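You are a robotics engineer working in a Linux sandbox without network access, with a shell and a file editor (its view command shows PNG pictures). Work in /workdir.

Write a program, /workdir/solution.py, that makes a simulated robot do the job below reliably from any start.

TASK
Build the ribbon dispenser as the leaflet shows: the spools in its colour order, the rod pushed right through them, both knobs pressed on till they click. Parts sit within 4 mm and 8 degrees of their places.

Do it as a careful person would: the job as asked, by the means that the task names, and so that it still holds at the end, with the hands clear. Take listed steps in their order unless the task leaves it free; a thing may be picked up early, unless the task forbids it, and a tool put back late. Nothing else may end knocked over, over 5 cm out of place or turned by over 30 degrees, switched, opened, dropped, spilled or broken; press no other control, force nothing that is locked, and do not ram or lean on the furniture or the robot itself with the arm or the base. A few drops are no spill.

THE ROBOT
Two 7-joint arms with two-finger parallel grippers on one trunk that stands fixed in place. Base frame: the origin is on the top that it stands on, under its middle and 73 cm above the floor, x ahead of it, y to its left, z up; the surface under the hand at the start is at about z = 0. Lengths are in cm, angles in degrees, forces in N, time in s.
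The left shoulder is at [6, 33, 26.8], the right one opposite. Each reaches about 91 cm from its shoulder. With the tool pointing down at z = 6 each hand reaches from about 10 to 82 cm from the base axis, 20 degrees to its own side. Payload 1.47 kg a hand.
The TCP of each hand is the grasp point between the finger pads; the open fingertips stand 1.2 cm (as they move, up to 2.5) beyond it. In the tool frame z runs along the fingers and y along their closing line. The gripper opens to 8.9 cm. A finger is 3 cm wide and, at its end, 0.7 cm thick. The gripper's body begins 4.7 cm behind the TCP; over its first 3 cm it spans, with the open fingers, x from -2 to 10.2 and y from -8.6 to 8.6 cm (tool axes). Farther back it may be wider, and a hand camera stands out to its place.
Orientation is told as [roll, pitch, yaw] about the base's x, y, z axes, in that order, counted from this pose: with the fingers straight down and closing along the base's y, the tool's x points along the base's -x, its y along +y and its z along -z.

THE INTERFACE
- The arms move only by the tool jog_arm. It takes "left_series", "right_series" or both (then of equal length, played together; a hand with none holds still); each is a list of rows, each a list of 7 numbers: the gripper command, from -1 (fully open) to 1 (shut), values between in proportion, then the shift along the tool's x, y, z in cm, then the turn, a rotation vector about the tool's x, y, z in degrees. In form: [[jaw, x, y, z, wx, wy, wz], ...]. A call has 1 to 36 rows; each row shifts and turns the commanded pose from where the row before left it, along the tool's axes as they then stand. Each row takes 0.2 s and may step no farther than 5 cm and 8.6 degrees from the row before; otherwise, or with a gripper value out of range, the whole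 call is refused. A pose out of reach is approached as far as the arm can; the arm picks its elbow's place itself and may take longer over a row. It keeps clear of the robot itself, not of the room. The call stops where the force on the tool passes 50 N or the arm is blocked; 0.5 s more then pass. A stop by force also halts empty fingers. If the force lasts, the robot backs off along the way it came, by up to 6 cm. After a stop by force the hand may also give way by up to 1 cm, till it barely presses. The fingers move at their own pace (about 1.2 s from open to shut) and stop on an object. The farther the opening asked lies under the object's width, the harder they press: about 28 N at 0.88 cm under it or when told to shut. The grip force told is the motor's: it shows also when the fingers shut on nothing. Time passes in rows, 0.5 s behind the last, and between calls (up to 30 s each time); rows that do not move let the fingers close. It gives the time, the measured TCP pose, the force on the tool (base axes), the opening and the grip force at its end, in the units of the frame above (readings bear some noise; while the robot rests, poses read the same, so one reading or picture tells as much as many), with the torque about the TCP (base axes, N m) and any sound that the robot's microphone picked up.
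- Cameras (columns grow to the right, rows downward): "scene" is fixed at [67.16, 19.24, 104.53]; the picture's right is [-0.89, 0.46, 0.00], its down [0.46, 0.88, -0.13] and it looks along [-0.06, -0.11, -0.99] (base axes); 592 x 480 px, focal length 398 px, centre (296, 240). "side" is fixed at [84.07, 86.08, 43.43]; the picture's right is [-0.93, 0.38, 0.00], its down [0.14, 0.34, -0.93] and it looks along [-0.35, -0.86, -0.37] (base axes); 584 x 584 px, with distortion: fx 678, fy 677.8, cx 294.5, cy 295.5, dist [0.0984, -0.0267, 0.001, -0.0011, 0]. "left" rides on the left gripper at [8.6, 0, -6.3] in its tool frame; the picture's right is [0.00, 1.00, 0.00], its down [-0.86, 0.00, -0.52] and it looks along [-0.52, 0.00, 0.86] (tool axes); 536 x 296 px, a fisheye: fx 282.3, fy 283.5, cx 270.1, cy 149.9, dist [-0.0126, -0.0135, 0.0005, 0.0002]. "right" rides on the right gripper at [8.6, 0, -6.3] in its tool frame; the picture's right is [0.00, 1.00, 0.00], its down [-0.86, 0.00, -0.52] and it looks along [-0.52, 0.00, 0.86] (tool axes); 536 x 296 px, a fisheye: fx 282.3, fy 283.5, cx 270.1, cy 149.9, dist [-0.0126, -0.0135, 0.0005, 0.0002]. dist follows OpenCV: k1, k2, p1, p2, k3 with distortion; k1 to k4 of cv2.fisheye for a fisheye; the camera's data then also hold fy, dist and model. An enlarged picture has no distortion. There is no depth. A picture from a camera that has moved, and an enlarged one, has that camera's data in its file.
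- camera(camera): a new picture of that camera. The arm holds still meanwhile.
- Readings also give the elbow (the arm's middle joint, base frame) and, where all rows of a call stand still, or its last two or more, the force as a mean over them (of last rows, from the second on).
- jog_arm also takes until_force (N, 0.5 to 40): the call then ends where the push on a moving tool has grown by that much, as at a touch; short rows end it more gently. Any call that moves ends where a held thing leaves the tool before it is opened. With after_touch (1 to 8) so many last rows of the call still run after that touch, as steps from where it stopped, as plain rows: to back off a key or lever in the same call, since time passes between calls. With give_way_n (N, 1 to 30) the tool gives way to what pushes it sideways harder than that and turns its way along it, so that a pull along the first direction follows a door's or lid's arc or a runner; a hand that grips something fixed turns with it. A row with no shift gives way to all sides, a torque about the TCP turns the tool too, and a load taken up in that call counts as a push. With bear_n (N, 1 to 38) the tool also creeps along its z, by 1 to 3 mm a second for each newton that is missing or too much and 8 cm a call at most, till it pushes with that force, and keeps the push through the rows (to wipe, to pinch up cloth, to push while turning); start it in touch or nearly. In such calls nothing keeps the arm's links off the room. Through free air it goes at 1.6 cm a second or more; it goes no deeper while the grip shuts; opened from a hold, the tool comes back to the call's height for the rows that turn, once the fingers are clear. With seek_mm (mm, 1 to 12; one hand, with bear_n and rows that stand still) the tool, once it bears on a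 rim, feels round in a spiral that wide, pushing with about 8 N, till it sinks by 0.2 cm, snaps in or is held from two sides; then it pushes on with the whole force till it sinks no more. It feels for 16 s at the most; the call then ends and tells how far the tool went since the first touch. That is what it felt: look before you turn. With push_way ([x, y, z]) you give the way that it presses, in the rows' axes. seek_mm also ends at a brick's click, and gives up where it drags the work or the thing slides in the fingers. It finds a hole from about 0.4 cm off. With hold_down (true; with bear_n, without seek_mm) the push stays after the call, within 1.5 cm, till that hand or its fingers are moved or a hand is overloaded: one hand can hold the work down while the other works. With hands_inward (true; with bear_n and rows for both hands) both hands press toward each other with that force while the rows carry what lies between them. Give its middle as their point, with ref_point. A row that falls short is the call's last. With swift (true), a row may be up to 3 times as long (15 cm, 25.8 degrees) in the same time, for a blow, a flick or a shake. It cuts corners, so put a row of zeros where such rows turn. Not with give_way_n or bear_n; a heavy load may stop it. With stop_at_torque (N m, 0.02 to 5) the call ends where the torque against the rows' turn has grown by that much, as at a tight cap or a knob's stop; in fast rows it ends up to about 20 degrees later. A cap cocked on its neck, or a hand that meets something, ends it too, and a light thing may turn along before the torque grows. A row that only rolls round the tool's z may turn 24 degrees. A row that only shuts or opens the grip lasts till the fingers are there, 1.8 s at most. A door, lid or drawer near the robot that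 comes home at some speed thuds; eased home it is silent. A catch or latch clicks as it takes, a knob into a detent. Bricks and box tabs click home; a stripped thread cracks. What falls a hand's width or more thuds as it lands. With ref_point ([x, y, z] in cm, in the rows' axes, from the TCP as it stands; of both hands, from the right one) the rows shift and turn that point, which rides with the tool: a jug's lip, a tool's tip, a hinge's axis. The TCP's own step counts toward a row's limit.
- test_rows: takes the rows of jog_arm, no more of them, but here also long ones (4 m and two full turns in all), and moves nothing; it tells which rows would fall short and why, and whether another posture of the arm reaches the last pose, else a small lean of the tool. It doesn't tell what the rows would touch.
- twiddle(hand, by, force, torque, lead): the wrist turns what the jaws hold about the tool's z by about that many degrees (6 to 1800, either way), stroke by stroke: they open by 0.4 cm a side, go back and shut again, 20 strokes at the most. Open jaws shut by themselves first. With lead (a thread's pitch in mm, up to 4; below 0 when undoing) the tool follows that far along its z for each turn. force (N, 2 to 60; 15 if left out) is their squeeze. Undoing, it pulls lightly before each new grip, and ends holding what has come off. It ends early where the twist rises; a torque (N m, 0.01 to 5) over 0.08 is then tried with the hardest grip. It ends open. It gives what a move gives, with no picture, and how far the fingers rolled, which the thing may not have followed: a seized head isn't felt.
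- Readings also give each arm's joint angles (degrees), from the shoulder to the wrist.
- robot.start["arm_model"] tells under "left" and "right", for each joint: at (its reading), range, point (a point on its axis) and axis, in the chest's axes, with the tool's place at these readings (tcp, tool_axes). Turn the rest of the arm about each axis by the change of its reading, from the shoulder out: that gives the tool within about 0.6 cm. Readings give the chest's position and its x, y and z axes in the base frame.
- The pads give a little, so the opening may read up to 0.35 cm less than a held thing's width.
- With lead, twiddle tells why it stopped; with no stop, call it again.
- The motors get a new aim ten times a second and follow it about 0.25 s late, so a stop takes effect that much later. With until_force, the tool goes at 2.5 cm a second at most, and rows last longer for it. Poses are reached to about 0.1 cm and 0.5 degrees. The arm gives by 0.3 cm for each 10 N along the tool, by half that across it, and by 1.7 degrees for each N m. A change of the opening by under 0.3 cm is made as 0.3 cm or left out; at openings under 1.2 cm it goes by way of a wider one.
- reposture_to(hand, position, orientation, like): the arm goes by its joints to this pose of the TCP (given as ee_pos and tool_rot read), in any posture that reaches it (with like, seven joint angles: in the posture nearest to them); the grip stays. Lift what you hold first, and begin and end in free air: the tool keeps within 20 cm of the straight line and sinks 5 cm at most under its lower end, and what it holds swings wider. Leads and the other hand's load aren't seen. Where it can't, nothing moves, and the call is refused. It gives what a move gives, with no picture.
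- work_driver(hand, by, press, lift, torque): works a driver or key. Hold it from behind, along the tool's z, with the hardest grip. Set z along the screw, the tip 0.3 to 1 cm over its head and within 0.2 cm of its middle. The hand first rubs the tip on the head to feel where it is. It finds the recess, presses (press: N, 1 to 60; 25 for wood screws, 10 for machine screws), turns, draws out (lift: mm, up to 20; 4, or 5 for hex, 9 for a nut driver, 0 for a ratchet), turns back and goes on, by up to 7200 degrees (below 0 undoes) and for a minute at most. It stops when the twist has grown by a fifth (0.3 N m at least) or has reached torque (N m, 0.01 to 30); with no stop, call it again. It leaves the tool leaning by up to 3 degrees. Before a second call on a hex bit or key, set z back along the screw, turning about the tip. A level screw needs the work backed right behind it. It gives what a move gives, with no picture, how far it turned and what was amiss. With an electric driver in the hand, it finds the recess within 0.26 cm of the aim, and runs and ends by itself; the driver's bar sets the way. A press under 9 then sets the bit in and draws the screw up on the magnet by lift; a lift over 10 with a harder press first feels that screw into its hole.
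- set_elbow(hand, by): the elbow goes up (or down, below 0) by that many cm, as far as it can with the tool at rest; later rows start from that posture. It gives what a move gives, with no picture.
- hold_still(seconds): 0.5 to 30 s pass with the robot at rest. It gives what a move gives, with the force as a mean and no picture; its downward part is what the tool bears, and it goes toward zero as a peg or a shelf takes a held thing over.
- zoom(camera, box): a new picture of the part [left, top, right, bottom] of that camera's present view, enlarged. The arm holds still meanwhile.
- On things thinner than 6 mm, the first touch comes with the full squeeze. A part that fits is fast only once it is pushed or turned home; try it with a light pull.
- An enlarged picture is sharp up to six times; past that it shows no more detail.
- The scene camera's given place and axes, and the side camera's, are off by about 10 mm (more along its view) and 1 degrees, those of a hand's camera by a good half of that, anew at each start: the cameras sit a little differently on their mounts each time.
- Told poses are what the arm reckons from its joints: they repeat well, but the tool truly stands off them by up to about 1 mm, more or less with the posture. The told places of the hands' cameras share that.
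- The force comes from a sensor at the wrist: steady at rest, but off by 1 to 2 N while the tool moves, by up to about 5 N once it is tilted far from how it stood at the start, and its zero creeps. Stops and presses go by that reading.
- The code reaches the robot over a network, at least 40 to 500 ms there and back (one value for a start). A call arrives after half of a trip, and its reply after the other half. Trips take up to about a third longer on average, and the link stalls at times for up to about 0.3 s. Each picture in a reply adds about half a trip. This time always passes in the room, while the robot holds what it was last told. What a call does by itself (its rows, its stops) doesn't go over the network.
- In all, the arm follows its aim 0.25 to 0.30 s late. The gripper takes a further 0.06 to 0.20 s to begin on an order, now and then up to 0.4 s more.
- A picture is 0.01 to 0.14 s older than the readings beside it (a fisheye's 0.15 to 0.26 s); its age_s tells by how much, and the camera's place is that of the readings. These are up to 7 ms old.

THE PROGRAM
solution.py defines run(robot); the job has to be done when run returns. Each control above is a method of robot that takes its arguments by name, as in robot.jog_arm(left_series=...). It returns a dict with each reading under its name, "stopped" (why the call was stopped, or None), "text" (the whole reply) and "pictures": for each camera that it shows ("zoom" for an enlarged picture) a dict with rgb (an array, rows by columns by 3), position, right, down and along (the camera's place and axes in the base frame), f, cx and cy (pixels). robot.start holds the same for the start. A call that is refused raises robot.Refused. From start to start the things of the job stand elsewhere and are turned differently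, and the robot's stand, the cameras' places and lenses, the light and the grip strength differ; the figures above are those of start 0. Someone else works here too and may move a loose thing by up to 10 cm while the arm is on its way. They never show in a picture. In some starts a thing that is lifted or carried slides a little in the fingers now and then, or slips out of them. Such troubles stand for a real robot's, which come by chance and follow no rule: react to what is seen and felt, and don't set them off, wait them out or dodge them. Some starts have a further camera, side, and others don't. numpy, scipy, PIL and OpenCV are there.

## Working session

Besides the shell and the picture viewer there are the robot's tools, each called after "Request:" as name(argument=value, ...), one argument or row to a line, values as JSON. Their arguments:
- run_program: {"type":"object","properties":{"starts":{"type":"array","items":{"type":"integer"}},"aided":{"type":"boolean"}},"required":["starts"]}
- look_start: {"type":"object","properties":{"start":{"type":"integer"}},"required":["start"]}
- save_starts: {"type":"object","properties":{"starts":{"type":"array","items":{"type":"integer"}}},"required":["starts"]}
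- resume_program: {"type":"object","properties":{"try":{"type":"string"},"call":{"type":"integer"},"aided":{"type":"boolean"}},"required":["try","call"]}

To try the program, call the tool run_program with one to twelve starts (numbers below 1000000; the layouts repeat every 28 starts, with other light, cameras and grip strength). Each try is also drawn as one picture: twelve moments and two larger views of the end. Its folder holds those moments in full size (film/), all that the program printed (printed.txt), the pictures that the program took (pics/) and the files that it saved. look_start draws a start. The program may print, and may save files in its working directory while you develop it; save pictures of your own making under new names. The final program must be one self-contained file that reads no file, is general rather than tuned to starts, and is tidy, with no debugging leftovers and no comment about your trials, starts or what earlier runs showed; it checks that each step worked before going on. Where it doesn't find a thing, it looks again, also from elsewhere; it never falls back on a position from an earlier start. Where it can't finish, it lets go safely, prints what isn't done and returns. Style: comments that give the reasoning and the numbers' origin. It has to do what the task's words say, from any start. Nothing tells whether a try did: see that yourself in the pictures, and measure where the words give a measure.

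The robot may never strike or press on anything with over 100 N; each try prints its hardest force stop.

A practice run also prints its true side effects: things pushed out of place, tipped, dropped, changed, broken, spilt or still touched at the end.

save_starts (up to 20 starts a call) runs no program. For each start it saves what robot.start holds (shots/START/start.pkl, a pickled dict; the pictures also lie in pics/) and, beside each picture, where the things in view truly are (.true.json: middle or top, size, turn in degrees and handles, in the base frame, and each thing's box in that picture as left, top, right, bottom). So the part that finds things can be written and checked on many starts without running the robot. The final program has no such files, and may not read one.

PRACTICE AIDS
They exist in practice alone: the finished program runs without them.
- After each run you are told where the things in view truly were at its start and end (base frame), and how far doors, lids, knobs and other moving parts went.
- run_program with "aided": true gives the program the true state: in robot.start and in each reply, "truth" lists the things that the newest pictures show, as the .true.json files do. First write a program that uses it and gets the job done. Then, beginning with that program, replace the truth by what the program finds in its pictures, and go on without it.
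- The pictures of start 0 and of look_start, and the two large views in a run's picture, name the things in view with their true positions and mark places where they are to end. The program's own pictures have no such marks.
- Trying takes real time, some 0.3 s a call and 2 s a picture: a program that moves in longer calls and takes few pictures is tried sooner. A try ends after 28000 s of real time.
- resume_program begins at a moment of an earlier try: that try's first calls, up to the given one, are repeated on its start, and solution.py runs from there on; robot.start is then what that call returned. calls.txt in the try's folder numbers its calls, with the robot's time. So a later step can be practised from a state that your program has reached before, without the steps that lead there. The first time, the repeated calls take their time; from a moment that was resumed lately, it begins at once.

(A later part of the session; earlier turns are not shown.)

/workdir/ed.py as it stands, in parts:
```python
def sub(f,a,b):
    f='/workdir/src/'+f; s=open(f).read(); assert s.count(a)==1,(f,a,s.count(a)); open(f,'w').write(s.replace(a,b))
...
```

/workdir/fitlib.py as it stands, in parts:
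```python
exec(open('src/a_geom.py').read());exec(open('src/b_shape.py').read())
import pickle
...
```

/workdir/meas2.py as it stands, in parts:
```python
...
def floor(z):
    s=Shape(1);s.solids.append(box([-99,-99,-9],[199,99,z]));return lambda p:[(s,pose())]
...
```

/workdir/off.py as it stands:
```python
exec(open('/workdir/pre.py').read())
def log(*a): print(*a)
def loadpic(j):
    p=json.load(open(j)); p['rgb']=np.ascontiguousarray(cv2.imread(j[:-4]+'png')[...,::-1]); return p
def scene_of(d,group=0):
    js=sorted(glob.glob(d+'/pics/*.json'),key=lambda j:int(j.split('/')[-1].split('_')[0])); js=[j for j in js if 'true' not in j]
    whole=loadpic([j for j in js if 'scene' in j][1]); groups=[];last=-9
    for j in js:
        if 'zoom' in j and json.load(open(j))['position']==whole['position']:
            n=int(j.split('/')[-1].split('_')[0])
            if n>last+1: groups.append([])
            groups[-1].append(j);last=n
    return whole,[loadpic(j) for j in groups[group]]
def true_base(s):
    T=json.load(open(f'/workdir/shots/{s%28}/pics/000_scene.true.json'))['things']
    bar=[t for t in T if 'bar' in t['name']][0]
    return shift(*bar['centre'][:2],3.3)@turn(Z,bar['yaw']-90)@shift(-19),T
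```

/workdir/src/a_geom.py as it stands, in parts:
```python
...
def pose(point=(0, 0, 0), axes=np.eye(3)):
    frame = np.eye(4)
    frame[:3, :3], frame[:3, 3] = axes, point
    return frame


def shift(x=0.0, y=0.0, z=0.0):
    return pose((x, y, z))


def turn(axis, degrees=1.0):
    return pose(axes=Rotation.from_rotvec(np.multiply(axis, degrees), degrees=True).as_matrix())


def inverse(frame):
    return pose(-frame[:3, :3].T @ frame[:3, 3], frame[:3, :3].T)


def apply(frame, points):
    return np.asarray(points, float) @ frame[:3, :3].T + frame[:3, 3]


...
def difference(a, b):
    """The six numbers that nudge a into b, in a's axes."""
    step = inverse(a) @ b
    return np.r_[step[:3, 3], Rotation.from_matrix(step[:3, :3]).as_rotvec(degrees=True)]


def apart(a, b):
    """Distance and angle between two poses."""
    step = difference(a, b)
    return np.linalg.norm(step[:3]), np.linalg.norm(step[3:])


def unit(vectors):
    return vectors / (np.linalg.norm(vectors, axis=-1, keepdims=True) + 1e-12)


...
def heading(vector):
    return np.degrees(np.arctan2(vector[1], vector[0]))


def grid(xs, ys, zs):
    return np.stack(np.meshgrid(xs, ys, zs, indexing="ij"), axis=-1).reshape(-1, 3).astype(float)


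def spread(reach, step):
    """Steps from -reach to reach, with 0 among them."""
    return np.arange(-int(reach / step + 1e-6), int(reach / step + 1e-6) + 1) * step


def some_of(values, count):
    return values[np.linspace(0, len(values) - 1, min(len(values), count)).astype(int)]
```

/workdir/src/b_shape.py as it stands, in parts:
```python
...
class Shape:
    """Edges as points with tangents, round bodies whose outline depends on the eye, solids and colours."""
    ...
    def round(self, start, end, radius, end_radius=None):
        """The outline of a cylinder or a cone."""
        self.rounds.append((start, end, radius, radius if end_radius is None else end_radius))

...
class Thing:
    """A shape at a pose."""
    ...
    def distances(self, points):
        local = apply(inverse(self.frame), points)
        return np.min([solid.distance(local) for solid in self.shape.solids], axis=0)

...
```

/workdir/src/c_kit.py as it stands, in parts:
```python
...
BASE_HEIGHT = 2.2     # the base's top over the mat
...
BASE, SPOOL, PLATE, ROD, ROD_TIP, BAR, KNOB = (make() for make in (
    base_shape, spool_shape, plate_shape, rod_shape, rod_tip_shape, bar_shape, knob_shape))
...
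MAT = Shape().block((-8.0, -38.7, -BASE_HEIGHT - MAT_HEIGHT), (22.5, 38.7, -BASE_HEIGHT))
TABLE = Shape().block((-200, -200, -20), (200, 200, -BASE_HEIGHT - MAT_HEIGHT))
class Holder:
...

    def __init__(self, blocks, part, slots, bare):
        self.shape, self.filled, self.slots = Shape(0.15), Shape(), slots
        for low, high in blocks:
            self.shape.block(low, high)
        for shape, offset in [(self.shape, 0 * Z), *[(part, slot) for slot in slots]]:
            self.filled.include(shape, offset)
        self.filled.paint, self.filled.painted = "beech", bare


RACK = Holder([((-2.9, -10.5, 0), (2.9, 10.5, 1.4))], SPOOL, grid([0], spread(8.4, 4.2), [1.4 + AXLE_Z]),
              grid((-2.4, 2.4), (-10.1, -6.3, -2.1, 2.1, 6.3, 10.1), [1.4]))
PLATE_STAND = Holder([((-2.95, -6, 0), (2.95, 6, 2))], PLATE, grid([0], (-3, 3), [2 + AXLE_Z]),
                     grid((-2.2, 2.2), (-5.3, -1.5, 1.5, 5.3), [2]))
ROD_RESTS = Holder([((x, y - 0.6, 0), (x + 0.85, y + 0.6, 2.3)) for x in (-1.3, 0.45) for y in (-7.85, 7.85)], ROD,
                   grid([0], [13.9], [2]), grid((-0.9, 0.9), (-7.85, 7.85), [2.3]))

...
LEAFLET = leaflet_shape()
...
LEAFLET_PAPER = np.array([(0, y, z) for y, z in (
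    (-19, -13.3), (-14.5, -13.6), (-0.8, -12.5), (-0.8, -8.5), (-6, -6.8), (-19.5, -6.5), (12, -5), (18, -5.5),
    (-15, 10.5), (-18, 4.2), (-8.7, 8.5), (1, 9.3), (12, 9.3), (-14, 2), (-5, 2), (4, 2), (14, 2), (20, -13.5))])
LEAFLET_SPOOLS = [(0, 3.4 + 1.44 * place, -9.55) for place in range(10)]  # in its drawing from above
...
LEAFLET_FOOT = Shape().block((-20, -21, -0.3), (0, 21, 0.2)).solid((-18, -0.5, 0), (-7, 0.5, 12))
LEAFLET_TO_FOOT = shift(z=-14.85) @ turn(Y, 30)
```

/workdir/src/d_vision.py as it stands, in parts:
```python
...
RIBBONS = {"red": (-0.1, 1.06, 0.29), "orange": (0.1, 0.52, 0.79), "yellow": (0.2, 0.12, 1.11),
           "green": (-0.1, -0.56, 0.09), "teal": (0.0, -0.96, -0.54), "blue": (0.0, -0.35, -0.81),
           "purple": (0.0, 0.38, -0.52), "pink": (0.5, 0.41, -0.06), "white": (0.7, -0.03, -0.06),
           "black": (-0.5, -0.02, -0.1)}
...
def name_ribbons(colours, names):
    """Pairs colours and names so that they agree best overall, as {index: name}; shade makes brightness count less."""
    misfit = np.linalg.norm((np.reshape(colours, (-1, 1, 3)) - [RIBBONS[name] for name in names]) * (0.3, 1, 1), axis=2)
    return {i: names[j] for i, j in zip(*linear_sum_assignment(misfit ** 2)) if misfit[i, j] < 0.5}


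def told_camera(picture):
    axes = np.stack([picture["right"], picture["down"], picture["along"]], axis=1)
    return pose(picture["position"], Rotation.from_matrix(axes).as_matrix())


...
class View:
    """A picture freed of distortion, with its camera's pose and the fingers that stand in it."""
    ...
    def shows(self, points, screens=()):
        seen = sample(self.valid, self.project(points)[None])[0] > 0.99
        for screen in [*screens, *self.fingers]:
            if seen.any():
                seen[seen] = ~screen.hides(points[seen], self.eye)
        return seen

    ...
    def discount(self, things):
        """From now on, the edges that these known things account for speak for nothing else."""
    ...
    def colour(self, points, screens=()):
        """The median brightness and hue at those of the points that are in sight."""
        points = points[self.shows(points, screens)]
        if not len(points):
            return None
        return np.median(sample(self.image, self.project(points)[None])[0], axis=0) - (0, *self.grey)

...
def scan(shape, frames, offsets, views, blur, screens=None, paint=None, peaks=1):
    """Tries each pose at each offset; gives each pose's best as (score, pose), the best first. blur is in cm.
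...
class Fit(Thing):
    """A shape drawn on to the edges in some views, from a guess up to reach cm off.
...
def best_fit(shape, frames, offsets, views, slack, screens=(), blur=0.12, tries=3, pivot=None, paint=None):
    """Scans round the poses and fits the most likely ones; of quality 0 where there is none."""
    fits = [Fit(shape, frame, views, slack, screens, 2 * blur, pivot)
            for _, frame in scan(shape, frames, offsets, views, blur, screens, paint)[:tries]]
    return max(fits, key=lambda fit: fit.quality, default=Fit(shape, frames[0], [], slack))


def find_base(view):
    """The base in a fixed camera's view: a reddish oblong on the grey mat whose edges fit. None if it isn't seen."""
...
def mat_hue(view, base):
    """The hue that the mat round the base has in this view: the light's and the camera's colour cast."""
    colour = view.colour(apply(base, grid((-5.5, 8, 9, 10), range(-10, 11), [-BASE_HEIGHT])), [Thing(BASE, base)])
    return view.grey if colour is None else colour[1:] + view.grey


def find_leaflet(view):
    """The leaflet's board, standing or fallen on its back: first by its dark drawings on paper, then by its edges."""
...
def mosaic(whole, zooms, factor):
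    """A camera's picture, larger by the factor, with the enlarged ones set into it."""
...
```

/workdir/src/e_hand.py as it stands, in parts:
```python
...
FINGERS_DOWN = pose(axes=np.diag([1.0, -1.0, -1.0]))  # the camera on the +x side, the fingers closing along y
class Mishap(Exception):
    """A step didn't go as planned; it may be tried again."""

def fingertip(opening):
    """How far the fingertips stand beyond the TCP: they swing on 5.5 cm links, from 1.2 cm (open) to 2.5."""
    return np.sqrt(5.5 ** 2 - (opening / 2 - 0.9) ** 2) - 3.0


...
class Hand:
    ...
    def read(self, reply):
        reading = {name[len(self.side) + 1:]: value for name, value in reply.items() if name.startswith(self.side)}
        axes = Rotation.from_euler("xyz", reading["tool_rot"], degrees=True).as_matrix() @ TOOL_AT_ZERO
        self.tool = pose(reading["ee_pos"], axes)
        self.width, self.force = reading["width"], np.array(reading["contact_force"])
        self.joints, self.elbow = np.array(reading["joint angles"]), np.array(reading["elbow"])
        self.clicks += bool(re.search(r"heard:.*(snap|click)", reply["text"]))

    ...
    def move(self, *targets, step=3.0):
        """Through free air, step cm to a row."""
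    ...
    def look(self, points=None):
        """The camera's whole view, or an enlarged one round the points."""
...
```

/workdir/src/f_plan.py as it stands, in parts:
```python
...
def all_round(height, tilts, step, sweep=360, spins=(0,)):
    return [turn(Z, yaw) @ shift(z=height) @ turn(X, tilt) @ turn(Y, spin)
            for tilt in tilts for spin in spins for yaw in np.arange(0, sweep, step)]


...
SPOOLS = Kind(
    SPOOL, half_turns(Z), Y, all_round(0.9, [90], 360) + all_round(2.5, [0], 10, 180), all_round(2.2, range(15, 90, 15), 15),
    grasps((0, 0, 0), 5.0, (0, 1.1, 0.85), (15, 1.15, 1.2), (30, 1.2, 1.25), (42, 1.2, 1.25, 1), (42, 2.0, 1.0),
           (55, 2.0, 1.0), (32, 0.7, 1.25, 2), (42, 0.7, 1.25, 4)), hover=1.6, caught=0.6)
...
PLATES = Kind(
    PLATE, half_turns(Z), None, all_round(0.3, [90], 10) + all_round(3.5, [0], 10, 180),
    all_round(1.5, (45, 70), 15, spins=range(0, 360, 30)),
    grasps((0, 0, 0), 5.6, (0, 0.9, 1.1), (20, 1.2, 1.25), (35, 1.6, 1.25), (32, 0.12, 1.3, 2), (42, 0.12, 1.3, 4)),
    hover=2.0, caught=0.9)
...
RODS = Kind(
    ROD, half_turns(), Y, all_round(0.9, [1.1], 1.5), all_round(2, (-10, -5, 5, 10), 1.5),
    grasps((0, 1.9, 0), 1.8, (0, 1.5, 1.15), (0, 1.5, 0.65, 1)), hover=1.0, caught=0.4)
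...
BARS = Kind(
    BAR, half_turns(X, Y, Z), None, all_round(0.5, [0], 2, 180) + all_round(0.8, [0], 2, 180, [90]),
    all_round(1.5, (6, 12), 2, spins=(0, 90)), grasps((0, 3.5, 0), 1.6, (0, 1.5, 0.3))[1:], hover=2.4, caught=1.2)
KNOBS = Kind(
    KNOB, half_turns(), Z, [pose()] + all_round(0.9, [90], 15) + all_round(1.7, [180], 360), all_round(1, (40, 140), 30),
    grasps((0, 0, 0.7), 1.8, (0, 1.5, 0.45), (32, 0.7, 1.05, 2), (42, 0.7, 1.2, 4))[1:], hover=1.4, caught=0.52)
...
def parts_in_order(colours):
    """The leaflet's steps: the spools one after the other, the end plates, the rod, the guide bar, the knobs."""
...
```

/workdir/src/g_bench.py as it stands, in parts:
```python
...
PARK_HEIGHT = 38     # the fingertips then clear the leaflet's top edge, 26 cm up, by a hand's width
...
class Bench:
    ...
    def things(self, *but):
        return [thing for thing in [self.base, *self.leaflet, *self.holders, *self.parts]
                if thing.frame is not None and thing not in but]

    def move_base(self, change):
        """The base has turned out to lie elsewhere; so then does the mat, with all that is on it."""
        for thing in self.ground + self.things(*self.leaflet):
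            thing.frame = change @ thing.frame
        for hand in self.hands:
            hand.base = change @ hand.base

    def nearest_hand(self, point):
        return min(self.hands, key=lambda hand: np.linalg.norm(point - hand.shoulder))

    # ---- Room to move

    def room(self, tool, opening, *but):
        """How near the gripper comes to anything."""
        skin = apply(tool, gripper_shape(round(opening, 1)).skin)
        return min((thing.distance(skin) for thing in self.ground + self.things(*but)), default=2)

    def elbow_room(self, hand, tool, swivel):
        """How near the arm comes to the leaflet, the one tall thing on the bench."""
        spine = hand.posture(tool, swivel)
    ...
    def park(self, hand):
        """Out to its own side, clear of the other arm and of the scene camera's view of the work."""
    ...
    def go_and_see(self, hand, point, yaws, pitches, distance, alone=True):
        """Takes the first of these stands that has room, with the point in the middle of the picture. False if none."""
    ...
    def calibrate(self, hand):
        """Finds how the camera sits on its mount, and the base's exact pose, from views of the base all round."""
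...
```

```bash
cd /workdir && cat > src/h_find.py <<'E'
# --------------------------------------------------------------------------------------------------
# Finding the base, the leaflet and the parts
# --------------------------------------------------------------------------------------------------

CELL = 10  # of a search: within it a part looks much the same from the camera
OVER_THE_MAT = grid(range(-3, 20, CELL), range(-35, 36, CELL), [-BASE_HEIGHT])
ROUND_THE_MAT = grid(range(-21, 20, CELL), range(-45, 46, CELL), [-BASE_HEIGHT])
RIBBON_BAND = np.vstack([apply(turn(Y, spin), grid([2.31], spread(0.35, 0.35), [0])) for spin in range(0, 360, 10)])
SEEN = 0.4  # a fit of this quality is no chance: true ones have 0.55 to 0.85, false ones under 0.3


def read_order(view, board):
    """The colours in the leaflet's drawing from above, from the rod's tip to its handle; None if they aren't plain."""
    swatch = grid([0], spread(0.15, 0.15), spread(0.8, 0.4))
    paper, *colours = (view.colour(apply(board, spots))
                       for spots in [LEAFLET_PAPER, *[swatch + spot for spot in LEAFLET_SPOOLS]])
    if any(colour is None for colour in [paper, *colours]):
        return None
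    names = name_ribbons(colours - paper + (0.85, 0, 0), list(RIBBONS))  # paper is that much brighter than the mat
    return list(names.values()) if len(names) == len(colours) else None


class Finder(Bench):
    def __init__(self, robot):
        super().__init__(robot)
        self.scene_fix = None  # from the scene camera's told pose to its true one

    # ---- Views

    def overview(self):
        """The scene camera's view with the hands out of it, pieced together three times as large."""
        for hand in self.hands:
            self.park(hand)
        whole = self.robot.camera(camera="scene")["pictures"]["scene"]
        third = np.array(whole["rgb"].shape[1::-1]) / 3
        boxes = [np.r_[np.floor(third * tile), np.ceil(third * tile + third - 0.01)] for tile in np.ndindex(3, 3)]
        zooms = [self.robot.zoom(camera="scene", box=box.astype(int).tolist())["pictures"]["zoom"] for box in boxes]
        return View(mosaic(whole, zooms, 3), told_camera(whole))

    def high_views(self):
        """The hands' views from a height that is safe while nothing is known yet."""
        for aside, hand in itertools.product((5, 25), self.hands):
            self.away.discard(hand)
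            hand.move(shift(55, aside * np.sign(hand.shoulder[1]), PARK_HEIGHT) @ FINGERS_DOWN)
            view = hand.look()
            self.park(hand)
            yield view

    def sweep(self):
        """The hands' views of the mat, piece by piece."""
        for x, y in itertools.product((12, -4), (-27, 0, 27)):
            spot = apply(self.base.frame, (x, y, 0))
            hand = self.nearest_hand(spot)
            if self.go_and_see(hand, spot, self.yaws(0, 45, -45, 180), (-20, -30, 0), 34):
                yield hand.look()

    def surveys(self):
        """New views to search in. The scene camera's also tells whether the base or the leaflet has been moved."""
        if self.scene_fix is not None:
            view = self.overview()
            view.camera = self.scene_fix @ view.camera
            base = self.see_base(view, 0.01)
            if base.quality > SEEN and max(np.divide(apart(base.frame, self.base.frame), (0.25, 0.7))) > 1:
                self.move_base(base.frame @ inverse(self.base.frame))
            self.see_leaflet(view, self.leaflet[0].frame)
            yield view
        yield from self.sweep()

    # ---- The base and the leaflet

    def see_base(self, view, doubt):
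        """The base in the scene camera's view, whose height and tilt may be off by doubt cm and degrees."""
        fits = []
        for guess in filter(None, (self.base, find_base(view))):
            frames = [pose(step * unit(guess.point - view.eye)) @ guess.frame @ turn(Z, spin)
                      for step in spread(4 * doubt, 1) for spin in spread(1, 0.5)]
            fits.append(best_fit(BASE, frames, grid(spread(0.8, 0.1), spread(0.8, 0.1), [0]), [view],
                                 (1, 1, 2 * doubt, doubt, doubt, 1), self.things(self.base), blur=0.1))
        fit = max(fits, key=lambda fit: fit.quality)
        view.grey = mat_hue(view, fit.frame)
        return fit

    def set_leaflet(self, board, doubt=0):
        """While its place is in doubt, it stands in the way at all the corners of that range."""
        offsets = np.unique(grid((-doubt, doubt), (-doubt, doubt), [doubt / 2]), axis=0)
        self.leaflet = [Thing(shape, pose(offset) @ frame) for offset in offsets
                        for shape, frame in ((LEAFLET, board), (LEAFLET_FOOT, board @ LEAFLET_TO_FOOT))]

    def see_leaflet(self, view, guess):
        fit = best_fit(LEAFLET, [guess], grid(*[spread(2, 0.4)] * 3), [view], (1, 1, 1, 0.5, 0.5, 2), blur=0.25,
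                       pivot=pose(guess[:3, 3]))
        log('leaflet', fit.quality, fit.point)
        fit = fit if fit.quality > SEEN else find_leaflet(view)
        if fit:
            self.set_leaflet(fit.frame)
        return fit

    def colour_order(self, views, board):
        """As the leaflet shows it in these views, or else from near by."""
        def close_views():
            spot = apply(board, LEAFLET_SPOOLS[4])
            for hand in self.hands:
                if self.go_and_see(hand, spot, [heading(board[:3, 1]) + yaw for yaw in (-90, 90)], (15, 0), 32):
                    yield hand.look()

        for view in itertools.chain(views, close_views()):
            if (fit := self.see_leaflet(view, board)) and (colours := read_order(view, fit.frame)):
                return colours
        raise Mishap("the leaflet can't be read")

    # ---- The first survey

    def take_stock(self):
        view = self.overview()
        self.base.frame, board = (self.roughly(find, view) for find in (find_base, find_leaflet))
        self.ground = [Thing(shape, self.base.frame) for shape in (MAT, TABLE)]
        self.set_leaflet(board, doubt=2.5)  # as far as the scene camera's told pose may lead astray
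        self.calibrate(self.hands[0])

        seen, views = self.see_base(view, 1), []
        log('align', seen.quality, difference(self.base.frame, seen.frame))
        if seen.quality > SEEN:
            self.scene_fix = self.base.frame @ inverse(seen.frame)
            view.camera, board, views = self.scene_fix @ view.camera, self.scene_fix @ board, [view]
        self.parts = parts_in_order(self.colour_order(views, board))
        self.calibrate(self.hands[1])

        wanted = [RACK, RACK, PLATE_STAND, ROD_RESTS]
        for view in itertools.chain(views, self.sweep()):
            wanted = [holder for holder in wanted if not self.find_holder(view, holder)]
            self.find_loose_parts(view)
            if not wanted:
                break

    def roughly(self, find, view):
        for fit in filter(None, map(find, itertools.chain([view], self.high_views()))):
            return fit.frame
        raise Mishap("the base or the leaflet is nowhere to be seen")

    def find_holder(self, view, holder):
        """Notes the holder, and the parts that its slots are seen to hold; False if it isn't in view."""
        fits = self.search(view, holder.filled, all_round(0, [0], 2.5, holder.sweep), OVER_THE_MAT, "beech")
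        log('holder', [(round(float(f.quality), 2), f.point) for f in fits[:2]])
        if not fits:
            return False
        self.holders.append(Thing(holder.shape, fits[0].frame))
        slots = [Thing(holder.part, fits[0].frame @ pose(slot)) for slot in holder.slots]
        fits = [Fit(slot.shape, slot.frame, [view], (0.1, 0.1, 0.02, 0.3, 0.3, 1),
                    self.things() + [other for other in slots if other is not slot]) for slot in slots]
        log('  slots', [round(float(f.quality), 2) for f in fits])
        fits = [fit for fit in fits if fit.quality > SEEN]
        parts = [part for part in self.parts if part.shape is holder.part and part.frame is None]
        pairs = zip(parts, fits)
        if holder is RACK:
            paints = {part.paint: part for part in parts}
            mat = view.colour(apply(self.holders[-1].frame, grid((-4.5, 4.5), spread(9, 1), [0])))[0]
            colours = [view.colour(apply(fit.frame, RIBBON_BAND), fits + self.holders) - (mat, 0, 0) for fit in fits]
            pairs = [(paints[name], fits[index]) for index, name in name_ribbons(colours, list(paints)).items()]
        for part, fit in pairs:
            part.frame, part.home = fit.frame, inverse(self.base.frame) @ fit.frame
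        return True

    def find_loose_parts(self, view):
        for part in self.parts:
            if part.kind in (BARS, KNOBS) and part.frame is None:
                upright = [rest for rest in part.kind.rests if rest[2, 2] > 0.99]
                for fit in self.search(view, part.shape, upright, OVER_THE_MAT, part.paint)[:1]:
                    part.frame, part.home = fit.frame, inverse(self.base.frame) @ fit.frame
                    log('loose', part.name, fit.quality, fit.point)

    # ---- Searching

    def search(self, view, shape, lies, cells, paint):
        """Where the shape is seen to lie in one of these ways, apart from all that is known; the surest first."""
        view.discount(self.things())
        offsets = grid(spread(CELL / 2 + 0.1, 0.3), spread(CELL / 2 + 0.1, 0.3), [0]) @ self.base.frame[:3, :3].T
        likely, fits = [], []
        for cell in cells:
            cell = self.base.frame @ pose(cell)
            if view.shows(cell[:3, 3] + offsets).any():
                likely += scan(shape, [cell @ lie for lie in lies], offsets, [view], 0.18, paint=paint, peaks=2)[:20]
        for _, frame in sorted(likely, key=lambda entry: -entry[0]):
            if len(fits) < 8 and sum(apart(frame, fit.frame)[0] < 1.5 for fit in fits) < 2 and self.vacant(shape, frame):
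                fits.append(Fit(shape, frame, [view], (0.3, 0.3, 0.03, 0.3, 0.3, 4), self.things(), 0.3, pose(frame[:3, 3])))
        view.discount([])
        log('  search', [round(float(f.quality), 2) for f in fits])
        return sorted((fit for fit in fits if fit.quality > SEEN), key=lambda fit: -fit.quality)

    def vacant(self, shape, frame):
        """Whether it may lie there: no known part takes up a good share of its room."""
        skin = apply(frame, some_of(shape.skin, 60))
        return all(np.mean(part.distances(skin) < 0.1) < 0.35 for part in self.parts if part.frame is not None)

    def examine(self, part, guess, ray=None):
        """Looks from three sides whether the part is about there, or some way along the ray; notes how it lies."""
        bounds, skin = part.shape.bounds, some_of(part.shape.skin, 60)
        centre, views = apply(guess, bounds.centre), []
        hand = self.nearest_hand(centre)
        for roll in (-80, 0, 80):
            yaws = [heading(centre - hand.shoulder) + share * roll for share in (1, 0.5, 1.5)]
            if self.go_and_see(hand, centre, yaws, (0, -20, -40), 19 + 1.2 * bounds.half.max()):
                views.append(hand.look(surroundings(apply(guess, skin), 2)))
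        if len(views) < 2:
            return False
        frames = [pose(centre, (self.base.frame @ lie)[:3, :3]) @ pose(-bounds.centre)
                  for lie in part.kind.rests + part.kind.leanings]
        frames = [frame for frame in frames if Thing(part.shape, guess).distances(apply(frame, skin)).max() < 1.2]
        depths = spread(0.9, 0.3)[:, None] * Z if ray is None else spread(2.7, 0.3)[:, None] * unit(ray)
        offsets = (grid(spread(0.6, 0.2), spread(0.6, 0.2), [0]) + depths[:, None]).reshape(-1, 3)
        fit = best_fit(part.shape, [guess, *frames], offsets, views, (0.5, 0.5, 0.5, 10, 10, 10), self.things(), tries=5)
        log('examine', part.name, fit.quality, difference(self.base.frame, fit.frame))
        if fit.quality < SEEN or not self.vacant(part.shape, fit.frame):
            return False
        part.frame = fit.frame
        return True

    def locate(self, part):
        """Finds a part that has been moved or has fallen."""
        kind, part.frame, tried = part.kind, None, []
        for count, view in enumerate(self.surveys()):
            for lies, paint in ((kind.rests, part.paint), (kind.leanings, part.paint), (kind.rests, None)):
                for fit in self.search(view, part.shape, lies, ROUND_THE_MAT, paint)[:3]:
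                    if all(apart(fit.frame, other)[0] > 1.5 for other in tried):
                        tried.append(fit.frame)
                        if self.examine(part, fit.frame, fit.point - view.eye):
                            return
            # Between its neighbours, little of it shows from far.
            if count == 0 and any(self.examine(part, self.base.frame @ place)
                                  for place in (part.seat, part.home) if place is not None):
                return
        raise Lost(f"the {part.name} is nowhere to be seen")
E
python3 - <<'E'
exec(open('/workdir/ed.py').read())
sub('src/c_kit.py','''    def __init__(self, blocks, part, slots, bare):
        self.shape, self.filled, self.slots = Shape(0.15), Shape(), slots''','''    def __init__(self, blocks, part, slots, bare, sweep=180):
        self.shape, self.filled, self.part, self.slots = Shape(0.15), Shape(), part, slots
        self.sweep = sweep  # the turn after which it looks the same again''')
sub('src/c_kit.py','''grid((-0.9, 0.9), (-7.85, 7.85), [2.3]))''','''grid((-0.9, 0.9), (-7.85, 7.85), [2.3]), sweep=360)''')
sub('src/a_geom.py','''def some_of(''','''def surroundings(points, margin):
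    return (points + grid(*[(-margin, margin)] * 3)[:, None]).reshape(-1, 3)


def some_of(''')
sub('src/e_hand.py','''def fingertip(opening):''','''class Lost(Exception):
    """The job can't be finished."""


def fingertip(opening):''')
sub('src/g_bench.py','''    # ---- Room to move
''','''    def yaws(self, *turns):
        """Headings that are counted from the base's."""
        return heading(self.base.frame[:3, 0]) + np.array(turns)

    # ---- Room to move
''')
E
cat ed.py; cat > t4.py <<'E'
exec(open('off.py').read())
def setup(d,group=0):
    s=int(d.split('start')[1]); whole,z=scene_of(d); B,T=true_base(s)
    F=Finder.__new__(Finder);F.base=Thing(BASE,None);F.leaflet=[];F.holders=[];F.parts=[];F.hands=[]
    v=View(mosaic(whole,z,3),told_camera(whole)); b0=find_base(v); board=find_leaflet(v).frame
    F.set_leaflet(board,2.5);F.base.frame=B;F.ground=[Thing(MAT,B),Thing(TABLE,B)]
    seen=F.see_base(v,1); F.scene_fix=B@inverse(seen.frame); v.camera=F.scene_fix@v.camera
    cols=F.colour_order([v],F.scene_fix@board)
    print(d,'base',round(b0.quality,2),round(seen.quality,2),'order ok' if cols==list(RIBBONS) else cols)
    F.parts=parts_in_order(cols)
    for h in [RACK,RACK,PLATE_STAND,ROD_RESTS]: F.find_holder(v,h)
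    F.find_loose_parts(v)
    if group: v=View(mosaic(whole,scene_of(d,group)[1],3),v.camera,grey=v.grey)
    return F,v,B,T
if __name__=='__main__':
  for d in sys.argv[1:]:
    t=time.time();F,v,B,T=setup(d)
    out=[]
    for p in F.parts:
        key,off={SPOOLS:(p.paint+' ribbon',(0,0,0)),PLATES:('plate',(0,0,.1)),RODS:('rod',(0,-12.75,0)),BARS:('bar',(0,0,0)),KNOBS:('knob',(0,0,.9))}[p.kind]
        C=np.array([t['centre'] for t in T if key in t['name']])
        out.append('--' if p.frame is None else '%.1f'%np.linalg.norm(C-apply(p.frame,off),axis=1).min())
    print('ERR',' '.join(out),'%ds'%(time.time()-t),flush=True)
E
python3 t4.py runs/015_start0 runs/015_start17
```

```text
def sub(f,a,b):
    f='/workdir/src/'+f; s=open(f).read(); assert s.count(a)==1,(f,a,s.count(a)); open(f,'w').write(s.replace(a,b))
def span(f,a,b,new):
    f='/workdir/src/'+f; s=open(f).read(); i=s.index(a); j=s.index(b,i+1) if b else len(s); open(f,'w').write(s[:i]+new+s[j:])
leaflet 0.8210157309304431 [21.02  0.95 13.72]
runs/015_start0 base 0.8 0.8 order okTraceback (most recent call last):
  File "<stdin>", line 2, in <module>
  File "<string>", line 2, in sub
FileNotFoundError: [Errno 2] No such file or directory: '/workdir/src/src/c_kit.py'
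Traceback (most recent call last):
  File "/workdir/t4.py", line 17, in <module>
    t=time.time();F,v,B,T=setup(d)
                          ~~~~~^^^
  File "/workdir/t4.py", line 11, in setup
    for h in [RACK,RACK,PLATE_STAND,ROD_RESTS]: F.find_holder(v,h)
                                                ~~~~~~~~~~~~~^^^^^
  File "/workdir/src/h_find.py", line 142, in find_holder
    fits = self.search(view, holder.filled, all_round(0, [0], 2.5, holder.sweep), OVER_THE_MAT, "beech")
                                                                   ^^^^^^^^^^^^
AttributeError: 'Holder' object has no attribute 'sweep'
```

```bash
cd /workdir && python3 - <<'E'
exec(open('/workdir/ed.py').read())
sub('c_kit.py','''    def __init__(self, blocks, part, slots, bare):
        self.shape, self.filled, self.slots = Shape(0.15), Shape(), slots''','''    def __init__(self, blocks, part, slots, bare, sweep=180):
        self.shape, self.filled, self.part, self.slots = Shape(0.15), Shape(), part, slots
        self.sweep = sweep  # the turn after which it looks the same again''')
sub('c_kit.py','''grid((-0.9, 0.9), (-7.85, 7.85), [2.3]))''','''grid((-0.9, 0.9), (-7.85, 7.85), [2.3]), sweep=360)''')
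sub('a_geom.py','''def some_of(''','''def surroundings(points, margin):
    return (points + grid(*[(-margin, margin)] * 3)[:, None]).reshape(-1, 3)


def some_of(''')
sub('e_hand.py','''def fingertip(opening):''','''class Lost(Exception):
    """The job can't be finished."""


def fingertip(opening):''')
sub('g_bench.py','''    # ---- Room to move
''','''    def yaws(self, *turns):
        """Headings that are counted from the base's."""
        return heading(self.base.frame[:3, 0]) + np.array(turns)

    # ---- Room to move
''')
E
python3 t4.py runs/015_start0 runs/015_start17
```

```text
leaflet 0.8210157309304431 [21.02  0.95 13.72]
runs/015_start0 base 0.8 0.8 order ok
  search [0.73, 0.72, 0.65, 0.66, 0.57, 0.52, 0.59, 0.57]
holder [(0.73, array([ 57.34, -19.03,   1.1 ])), (0.72, array([ 57.31, -19.04,   1.1 ]))]
  slots [0.85, 0.8, 0.7, 0.8, 0.82]
  search [0.65, 0.66, 0.48, 0.46, 0.48, 0.46, 0.37, 0.36]
holder [(0.66, array([57.44, 35.02,  1.1 ])), (0.65, array([57.44, 35.02,  1.1 ]))]
  slots [0.72, 0.59, 0.61, 0.59, 0.69]
  search [0.72, 0.72, 0.26, 0.31, 0.31, 0.21, 0.24, 0.2]
holder [(0.72, array([ 43.94, -19.  ,   1.1 ])), (0.72, array([ 43.94, -19.  ,   1.1 ]))]
  slots [0.62, 0.64]
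  search [0.63, 0.47, 0.32, 0.21, 0.35, 0.29, 0.18, 0.18]
holder [(0.63, array([53.93,  6.79,  1.1 ])), (0.47, array([53.93,  6.85,  1.1 ]))]
  slots [0.74]
  search [0.95, 0.95, 0.46, 0.47, 0.36, 0.46, 0.34, 0.45]
loose guide bar 0.9465848524579781 [59.94  8.    1.6 ]
  search [0.95, 0.94, 0.0, 0.0, 0.06, 0.06, 0.08]
loose first knob 0.9541665010986174 [47.94 30.    1.1 ]
  search [0.94, 0.0, 0.0, 0.06, 0.06, 0.08]
loose second knob 0.9438929013628082 [47.96 36.98  1.1 ]
ERR 0.1 0.1 0.1 0.1 0.1 0.1 0.1 0.1 0.1 0.1 0.1 0.0 0.1 0.1 0.1 0.0 74s
leaflet 0.9178371049425031 [ 52.73 -50.29  10.76]
runs/015_start17 base 0.62 0.84 order ok
  search [0.83, 0.83, 0.72, 0.71, 0.68, 0.66, 0.66, 0.6]
holder [(0.83, array([44.03,  8.69,  1.1 ])), (0.83, array([44.05,  8.68,  1.1 ]))]
  slots [0.85, 0.86, 0.87, 0.84, 0.88]
  search [0.72, 0.71, 0.6, 0.56, 0.47, 0.57, 0.35, 0.45]
holder [(0.72, array([ 82.2 , -29.6 ,   1.09])), (0.71, array([ 82.22, -29.57,   1.09]))]
  slots [0.63, 0.78, 0.63, 0.81, 0.72]
  search [0.71, 0.71, 0.32, 0.29, 0.15, 0.19, 0.14, 0.13]
holder [(0.71, array([ 72.87, -38.96,   1.1 ])), (0.71, array([ 72.83, -38.99,   1.1 ]))]
  slots [0.63, 0.67]
  search [0.59, 0.46, 0.25, 0.26, 0.4, 0.25, 0.18, 0.25]
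holder [(0.59, array([ 61.56, -13.74,   1.1 ])), (0.46, array([ 61.56, -13.75,   1.1 ]))]
  slots [0.77]
  search [0.95, 0.95, 0.46, 0.45, 0.46, 0.34, 0.28, 0.28]
loose guide bar 0.9465200720123252 [65.08 -8.56  1.6 ]
  search [0.92, 0.93, 0.0, 0.0, 0.35, 0.17, 0.1, 0.07]
loose first knob 0.9252821025186985 [36.04  3.59  1.1 ]
  search [0.92, 0.0, 0.0, 0.18, 0.17, 0.1, 0.07, 0.08]
loose second knob 0.916722732599174 [41.03 -1.42  1.1 ]
ERR 0.2 0.0 0.1 0.0 0.2 0.1 0.2 0.1 0.1 0.0 0.0 0.2 0.1 0.1 0.1 0.0 54s
```

```bash
cd /workdir && export OMP_NUM_THREADS=1 OPENBLAS_NUM_THREADS=1; (python3 t4.py runs/015_start{12,13,14,16,18} > /tmp/a.txt 2>&1 &) ; python3 t4.py runs/015_start{19,20,21,22,23} > /tmp/b.txt 2>&1; sleep 10; cat /tmp/a.txt /tmp/b.txt | grep -v "^holder\|^loose\|^leaflet" | sed 's/  search \[\([^,]*,[^,]*,[^,]*\).*/\1 |/' | tr '\n' ' ' | sed 's/runs/\nruns/g; s/0\././g'
```

```text
runs/015_start12 base .83 .83 order ok .78, .78, .65 |   slots [.81, .83, .86, .83, .89] .65, .63, .5 |   slots [.71, .63, .5, .64, .62] .73, .73, .22 |   slots [.64, .61] .66, .41, .3 |   slots [.72] .95, .95, .47 | .93, .92, .25 | .92, .25, .12 | ERR .3 .1 .3 .1 .3 .1 .2 .1 .3 .1 .0 .0 .1 .1 .1 .1 75s 
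runs/015_start13 base .81 .81 order ok .73, .72, .67 |   slots [.85, .8, .7, .8, .85] .67, .67, .49 |   slots [.7, .7, .58, .57, .68] .74, .74, .24 |   slots [.66, .65] .63, .47, .28 |   slots [.73] .94, .94, .46 | .95, .94, .0 | .94, .0, .02 | ERR .1 .1 .0 .2 .1 .0 .1 .0 .1 .1 .0 .1 .1 .1 .1 .1 72s 
runs/015_start14 base .84 .84 order ok .78, .78, .64 |   slots [.84, .86, .87, .84, .88] .64, .65, .49 |   slots [.7, .61, .54, .78, .83] .77, .77, .26 |   slots [.73, .68] .64, .53, .23 |   slots [.71] .95, .95, .47 | .91, .93, -.03 | .91, -.03, -.02 | ERR .1 .1 .1 .1 .2 .1 .1 .1 .1 .1 .0 .1 .0 .1 .1 .1 68s 
runs/015_start16 base .84 .84 order ok .66, .63, .6 |   slots [.82, .74, .78, .78, .75] .63, .6, .46 |   slots [.81, .76, .5, .74, .64] .77, .77, .27 |   slots [.7, .69] .69, .6, .26 |   slots [.76] .95, .95, .47 | .91, .92, .1 | .91, .1, .04 | ERR .1 .1 .0 .1 .2 .1 .0 .1 .2 .1 .1 .0 .1 .1 .0 .0 70s 
runs/015_start19 base .85 .85 order ok .73, .52, .67 |   slots [.83, .83, .68, .81, .83] .52, .67, .51 |   slots [.61, .56, .62, .64, .75] .76, .76, .23 |   slots [.64, .75] .7, .51, .36 |   slots [.82] .94, .94, .48 | .95, .95, .25 | .95, .25, .0 | ERR .0 .1 .0 .1 .0 .1 .0 .2 .0 .1 .0 .0 .0 .1 .0 .1 67s 
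runs/015_start20 base .78 .8 order ok .73, .73, .66 |   slots [.83, .84, .68, .83, .83] .66, .64, .5 |   slots [.7, .6, .61, .59, .72] .77, .77, .3 |   slots [.72, .67] .65, .49, .2 |   slots [.74] .94, .94, .46 | .93, .92, .0 | .92, .0, -.0 | ERR .1 .1 .1 .1 .1 .1 .1 .1 .1 .1 .1 .0 .1 .1 .1 .1 63s 
runs/015_start21 base .71 .82 order ok .75, .76, .64 |   slots [.87, .82, .74, .84, .84] .64, .63, .54 |   slots [.74, .69, .61, .53, .45] .76, .76, .3 |   slots [.76, .61] .61, .46, .17 |   slots [.72] .94, .94, .45 | .94, .93, .21 | .93, .21, .0 | ERR .0 .1 .1 .1 .0 .1 .0 .0 .0 .1 .0 .0 .0 .1 .1 .1 68s 
runs/015_start22 base .81 .83 order ok .7, .66, .73 |   slots [.81, .85, .86, .81, .89] .66, .65, .49 |   slots [.69, .68, .53, .63, .68] .73, .73, .3 |   slots [.64, .59] .55, .44, .26 |   slots [.66] .95, .95, .46 | .92, .92, -.02 | .92, -.02, -.03 | ERR .2 .1 .2 .1 .1 .1 .2 .1 .2 .1 .0 .0 .1 .1 .1 .1 61s 
runs/015_start23 base .77 .84 order ok .7, .65, .75 |   slots [.81, .84, .84, .83, .89] .65, .64, .49 |   slots [.74, .69, .49, .64, .65] .72, .72, .29 |   slots [.6, .61] .57, .4, .25 |   slots [.65] .96, .96, .46 | .92, .92, .0 | .92, .0, .01 | ERR .2 .1 .1 .1 .2 .1 .2 .1 .2 .1 .0 .0 .1 .1 .1 .1 64s 
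```

```bash
cd /workdir && for k in knob bar rod plate; do echo $k; for d in runs/014_*; do awk -v k=$k '/^==/{on=($2==k);n=0} on&&/^ load/{if(n++==0)print}' $d/log.txt | sed 's/\].*//; s/ load//; s/  */ /g' | tr '\n' '|'; done | fold -w 240; echo; done; for k in knob bar; do grep -h "^measure $k" runs/014_*/log.txt | sed 's/.*(\(0.[0-9]*\), (.*), (\[/\1 /; s/\].*//; s/  */ /g; s/,//g' | cut -d' ' -f1-4| tr '\n' '|' | fold -w 240; echo; done; grep -h "left the tool" runs/014_start7/log.txt | cut -c1-300
```

```text
knob
 0.7 [ 0.08 0.03 -0.07 -0. -0.33 -0. | 0.78 [ 0.03 -0.03 -0.06 0.01 -0.01 0. | 0.78 [ 0.03 0.03 -0.05 0.01 -0.11 -0. | 0.79 [-0.01 -0.04 -0.04 -0.01 -0.06 -0. | 0.81 [ 0.03 0. -0.02 0.01 0.14 0. |
bar
 0.89 [-0.01 0.12 0.04 -0.01 0.09 -0.04| 0.9 [-0. -0.01 -0.04 -0. 0.3 0.04|
rod
 0.61 [ -0.1 -0.01 -0.06 0.01 -15.12 -0.04| 0.74 [ 0.21 -0.03 -0.18 -0. 2.15 0.08| 0.77 [ 0.06 -0.05 -0.05 -0. 0.91 -0.11| 0.8 [ 0.2 0.02 -0.2 0. 2.16 0.11| 0.69 [ 0. -0.03 0. -0. -0.41 -0.12| 0.7 [ 0.03 -0.01 -0.06 -0. -0.43 -0.08| 0.75 [-
0.08 -0.03 0.07 -0. -0.81 -0.09| 0.81 [ 0.13 0. -0.15 0. 2.69 -0.06| 0.64 [-0.1 0.01 0.05 0. -0.31 -0.03| 0.78 [-0.15 0.01 0.1 0. -0.66 0.07|
plate
 0.74 [-0.04 -0.04 -0.01 0.01 0.13 -0.02| 0.68 [-0.01 -0.04 0.03 -0.01 0.52 -0. | 0.71 [-0. 0.01 0.01 -0.01 0.81 0.01| 0.66 [-0.02 -0.03 0. -0.01 0.16 0. | 0.68 [-0.02 -0.06 0.01 -0. 0.4 0.02| 0.7 [-0.01 0.03 0.02 0. 1.13 -0. | 0.75 [ 0.08 
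-0.02 0.02 -0.03 0.53 -0.01| 0.73 [-0.03 -0. 0.04 0. 0.16 -0. | 0.78 [-0.04 -0.05 0.05 -0.03 0.54 0.01| 0.71 [-0.03 -0.07 0.81 0.01 0.28 -0.02| 0.79 [-0.01 -0.02 -0.01 -0.01 0.1 -0. | 0.77 [-0.01 -0. 0.03 -0.01 0.7 0. | 0.76 [-0.04 -0. -0.0
1 -0.03 0.04 0. | 0.7 [-0.02 -0.03 0.01 -0.02 1.18 0.01| 0.74 [-0.02 0.02 0.01 0.02 0.35 -0.01| 0.8 [-0.01 -0.01 0.39 -0.02 1.16 -0. | 0.67 [-0.03 -0.02 0.03 -0. 0.58 -0.02| 0.59 [-0.01 0.01 0.04 -0.01 1.13 -0.01|
0.86 -0.03 -0.01 0.01|0.86 0.02 -0.1 |0.9 -0.04 -0.08 -0.02|0.89 -0.08 0.07 0.01|0.89 -0.05 -0.06 -0.04|measure knob None|0.9 -0.06 -0.02 -0.02|0.9 0.03 -0.06 0.13|0.89 -0.04 -0.02 0.01|0.89 0.02 -0.1 |
0.96 -0.02 0.06 0.07|0.95 0.1  -0.12|0.97 -0.03 -0.03 0.03|0.94 0.02 0.12 -0.|
   #222 jog_arm stopped in row 13 (left hand): the held thing left the tool; the commanded pose is now the measured one
MISHAP the left arm fell short: stopped in row 13 (left hand): the held thing left the tool; the commanded pose is now the measured one 222
```

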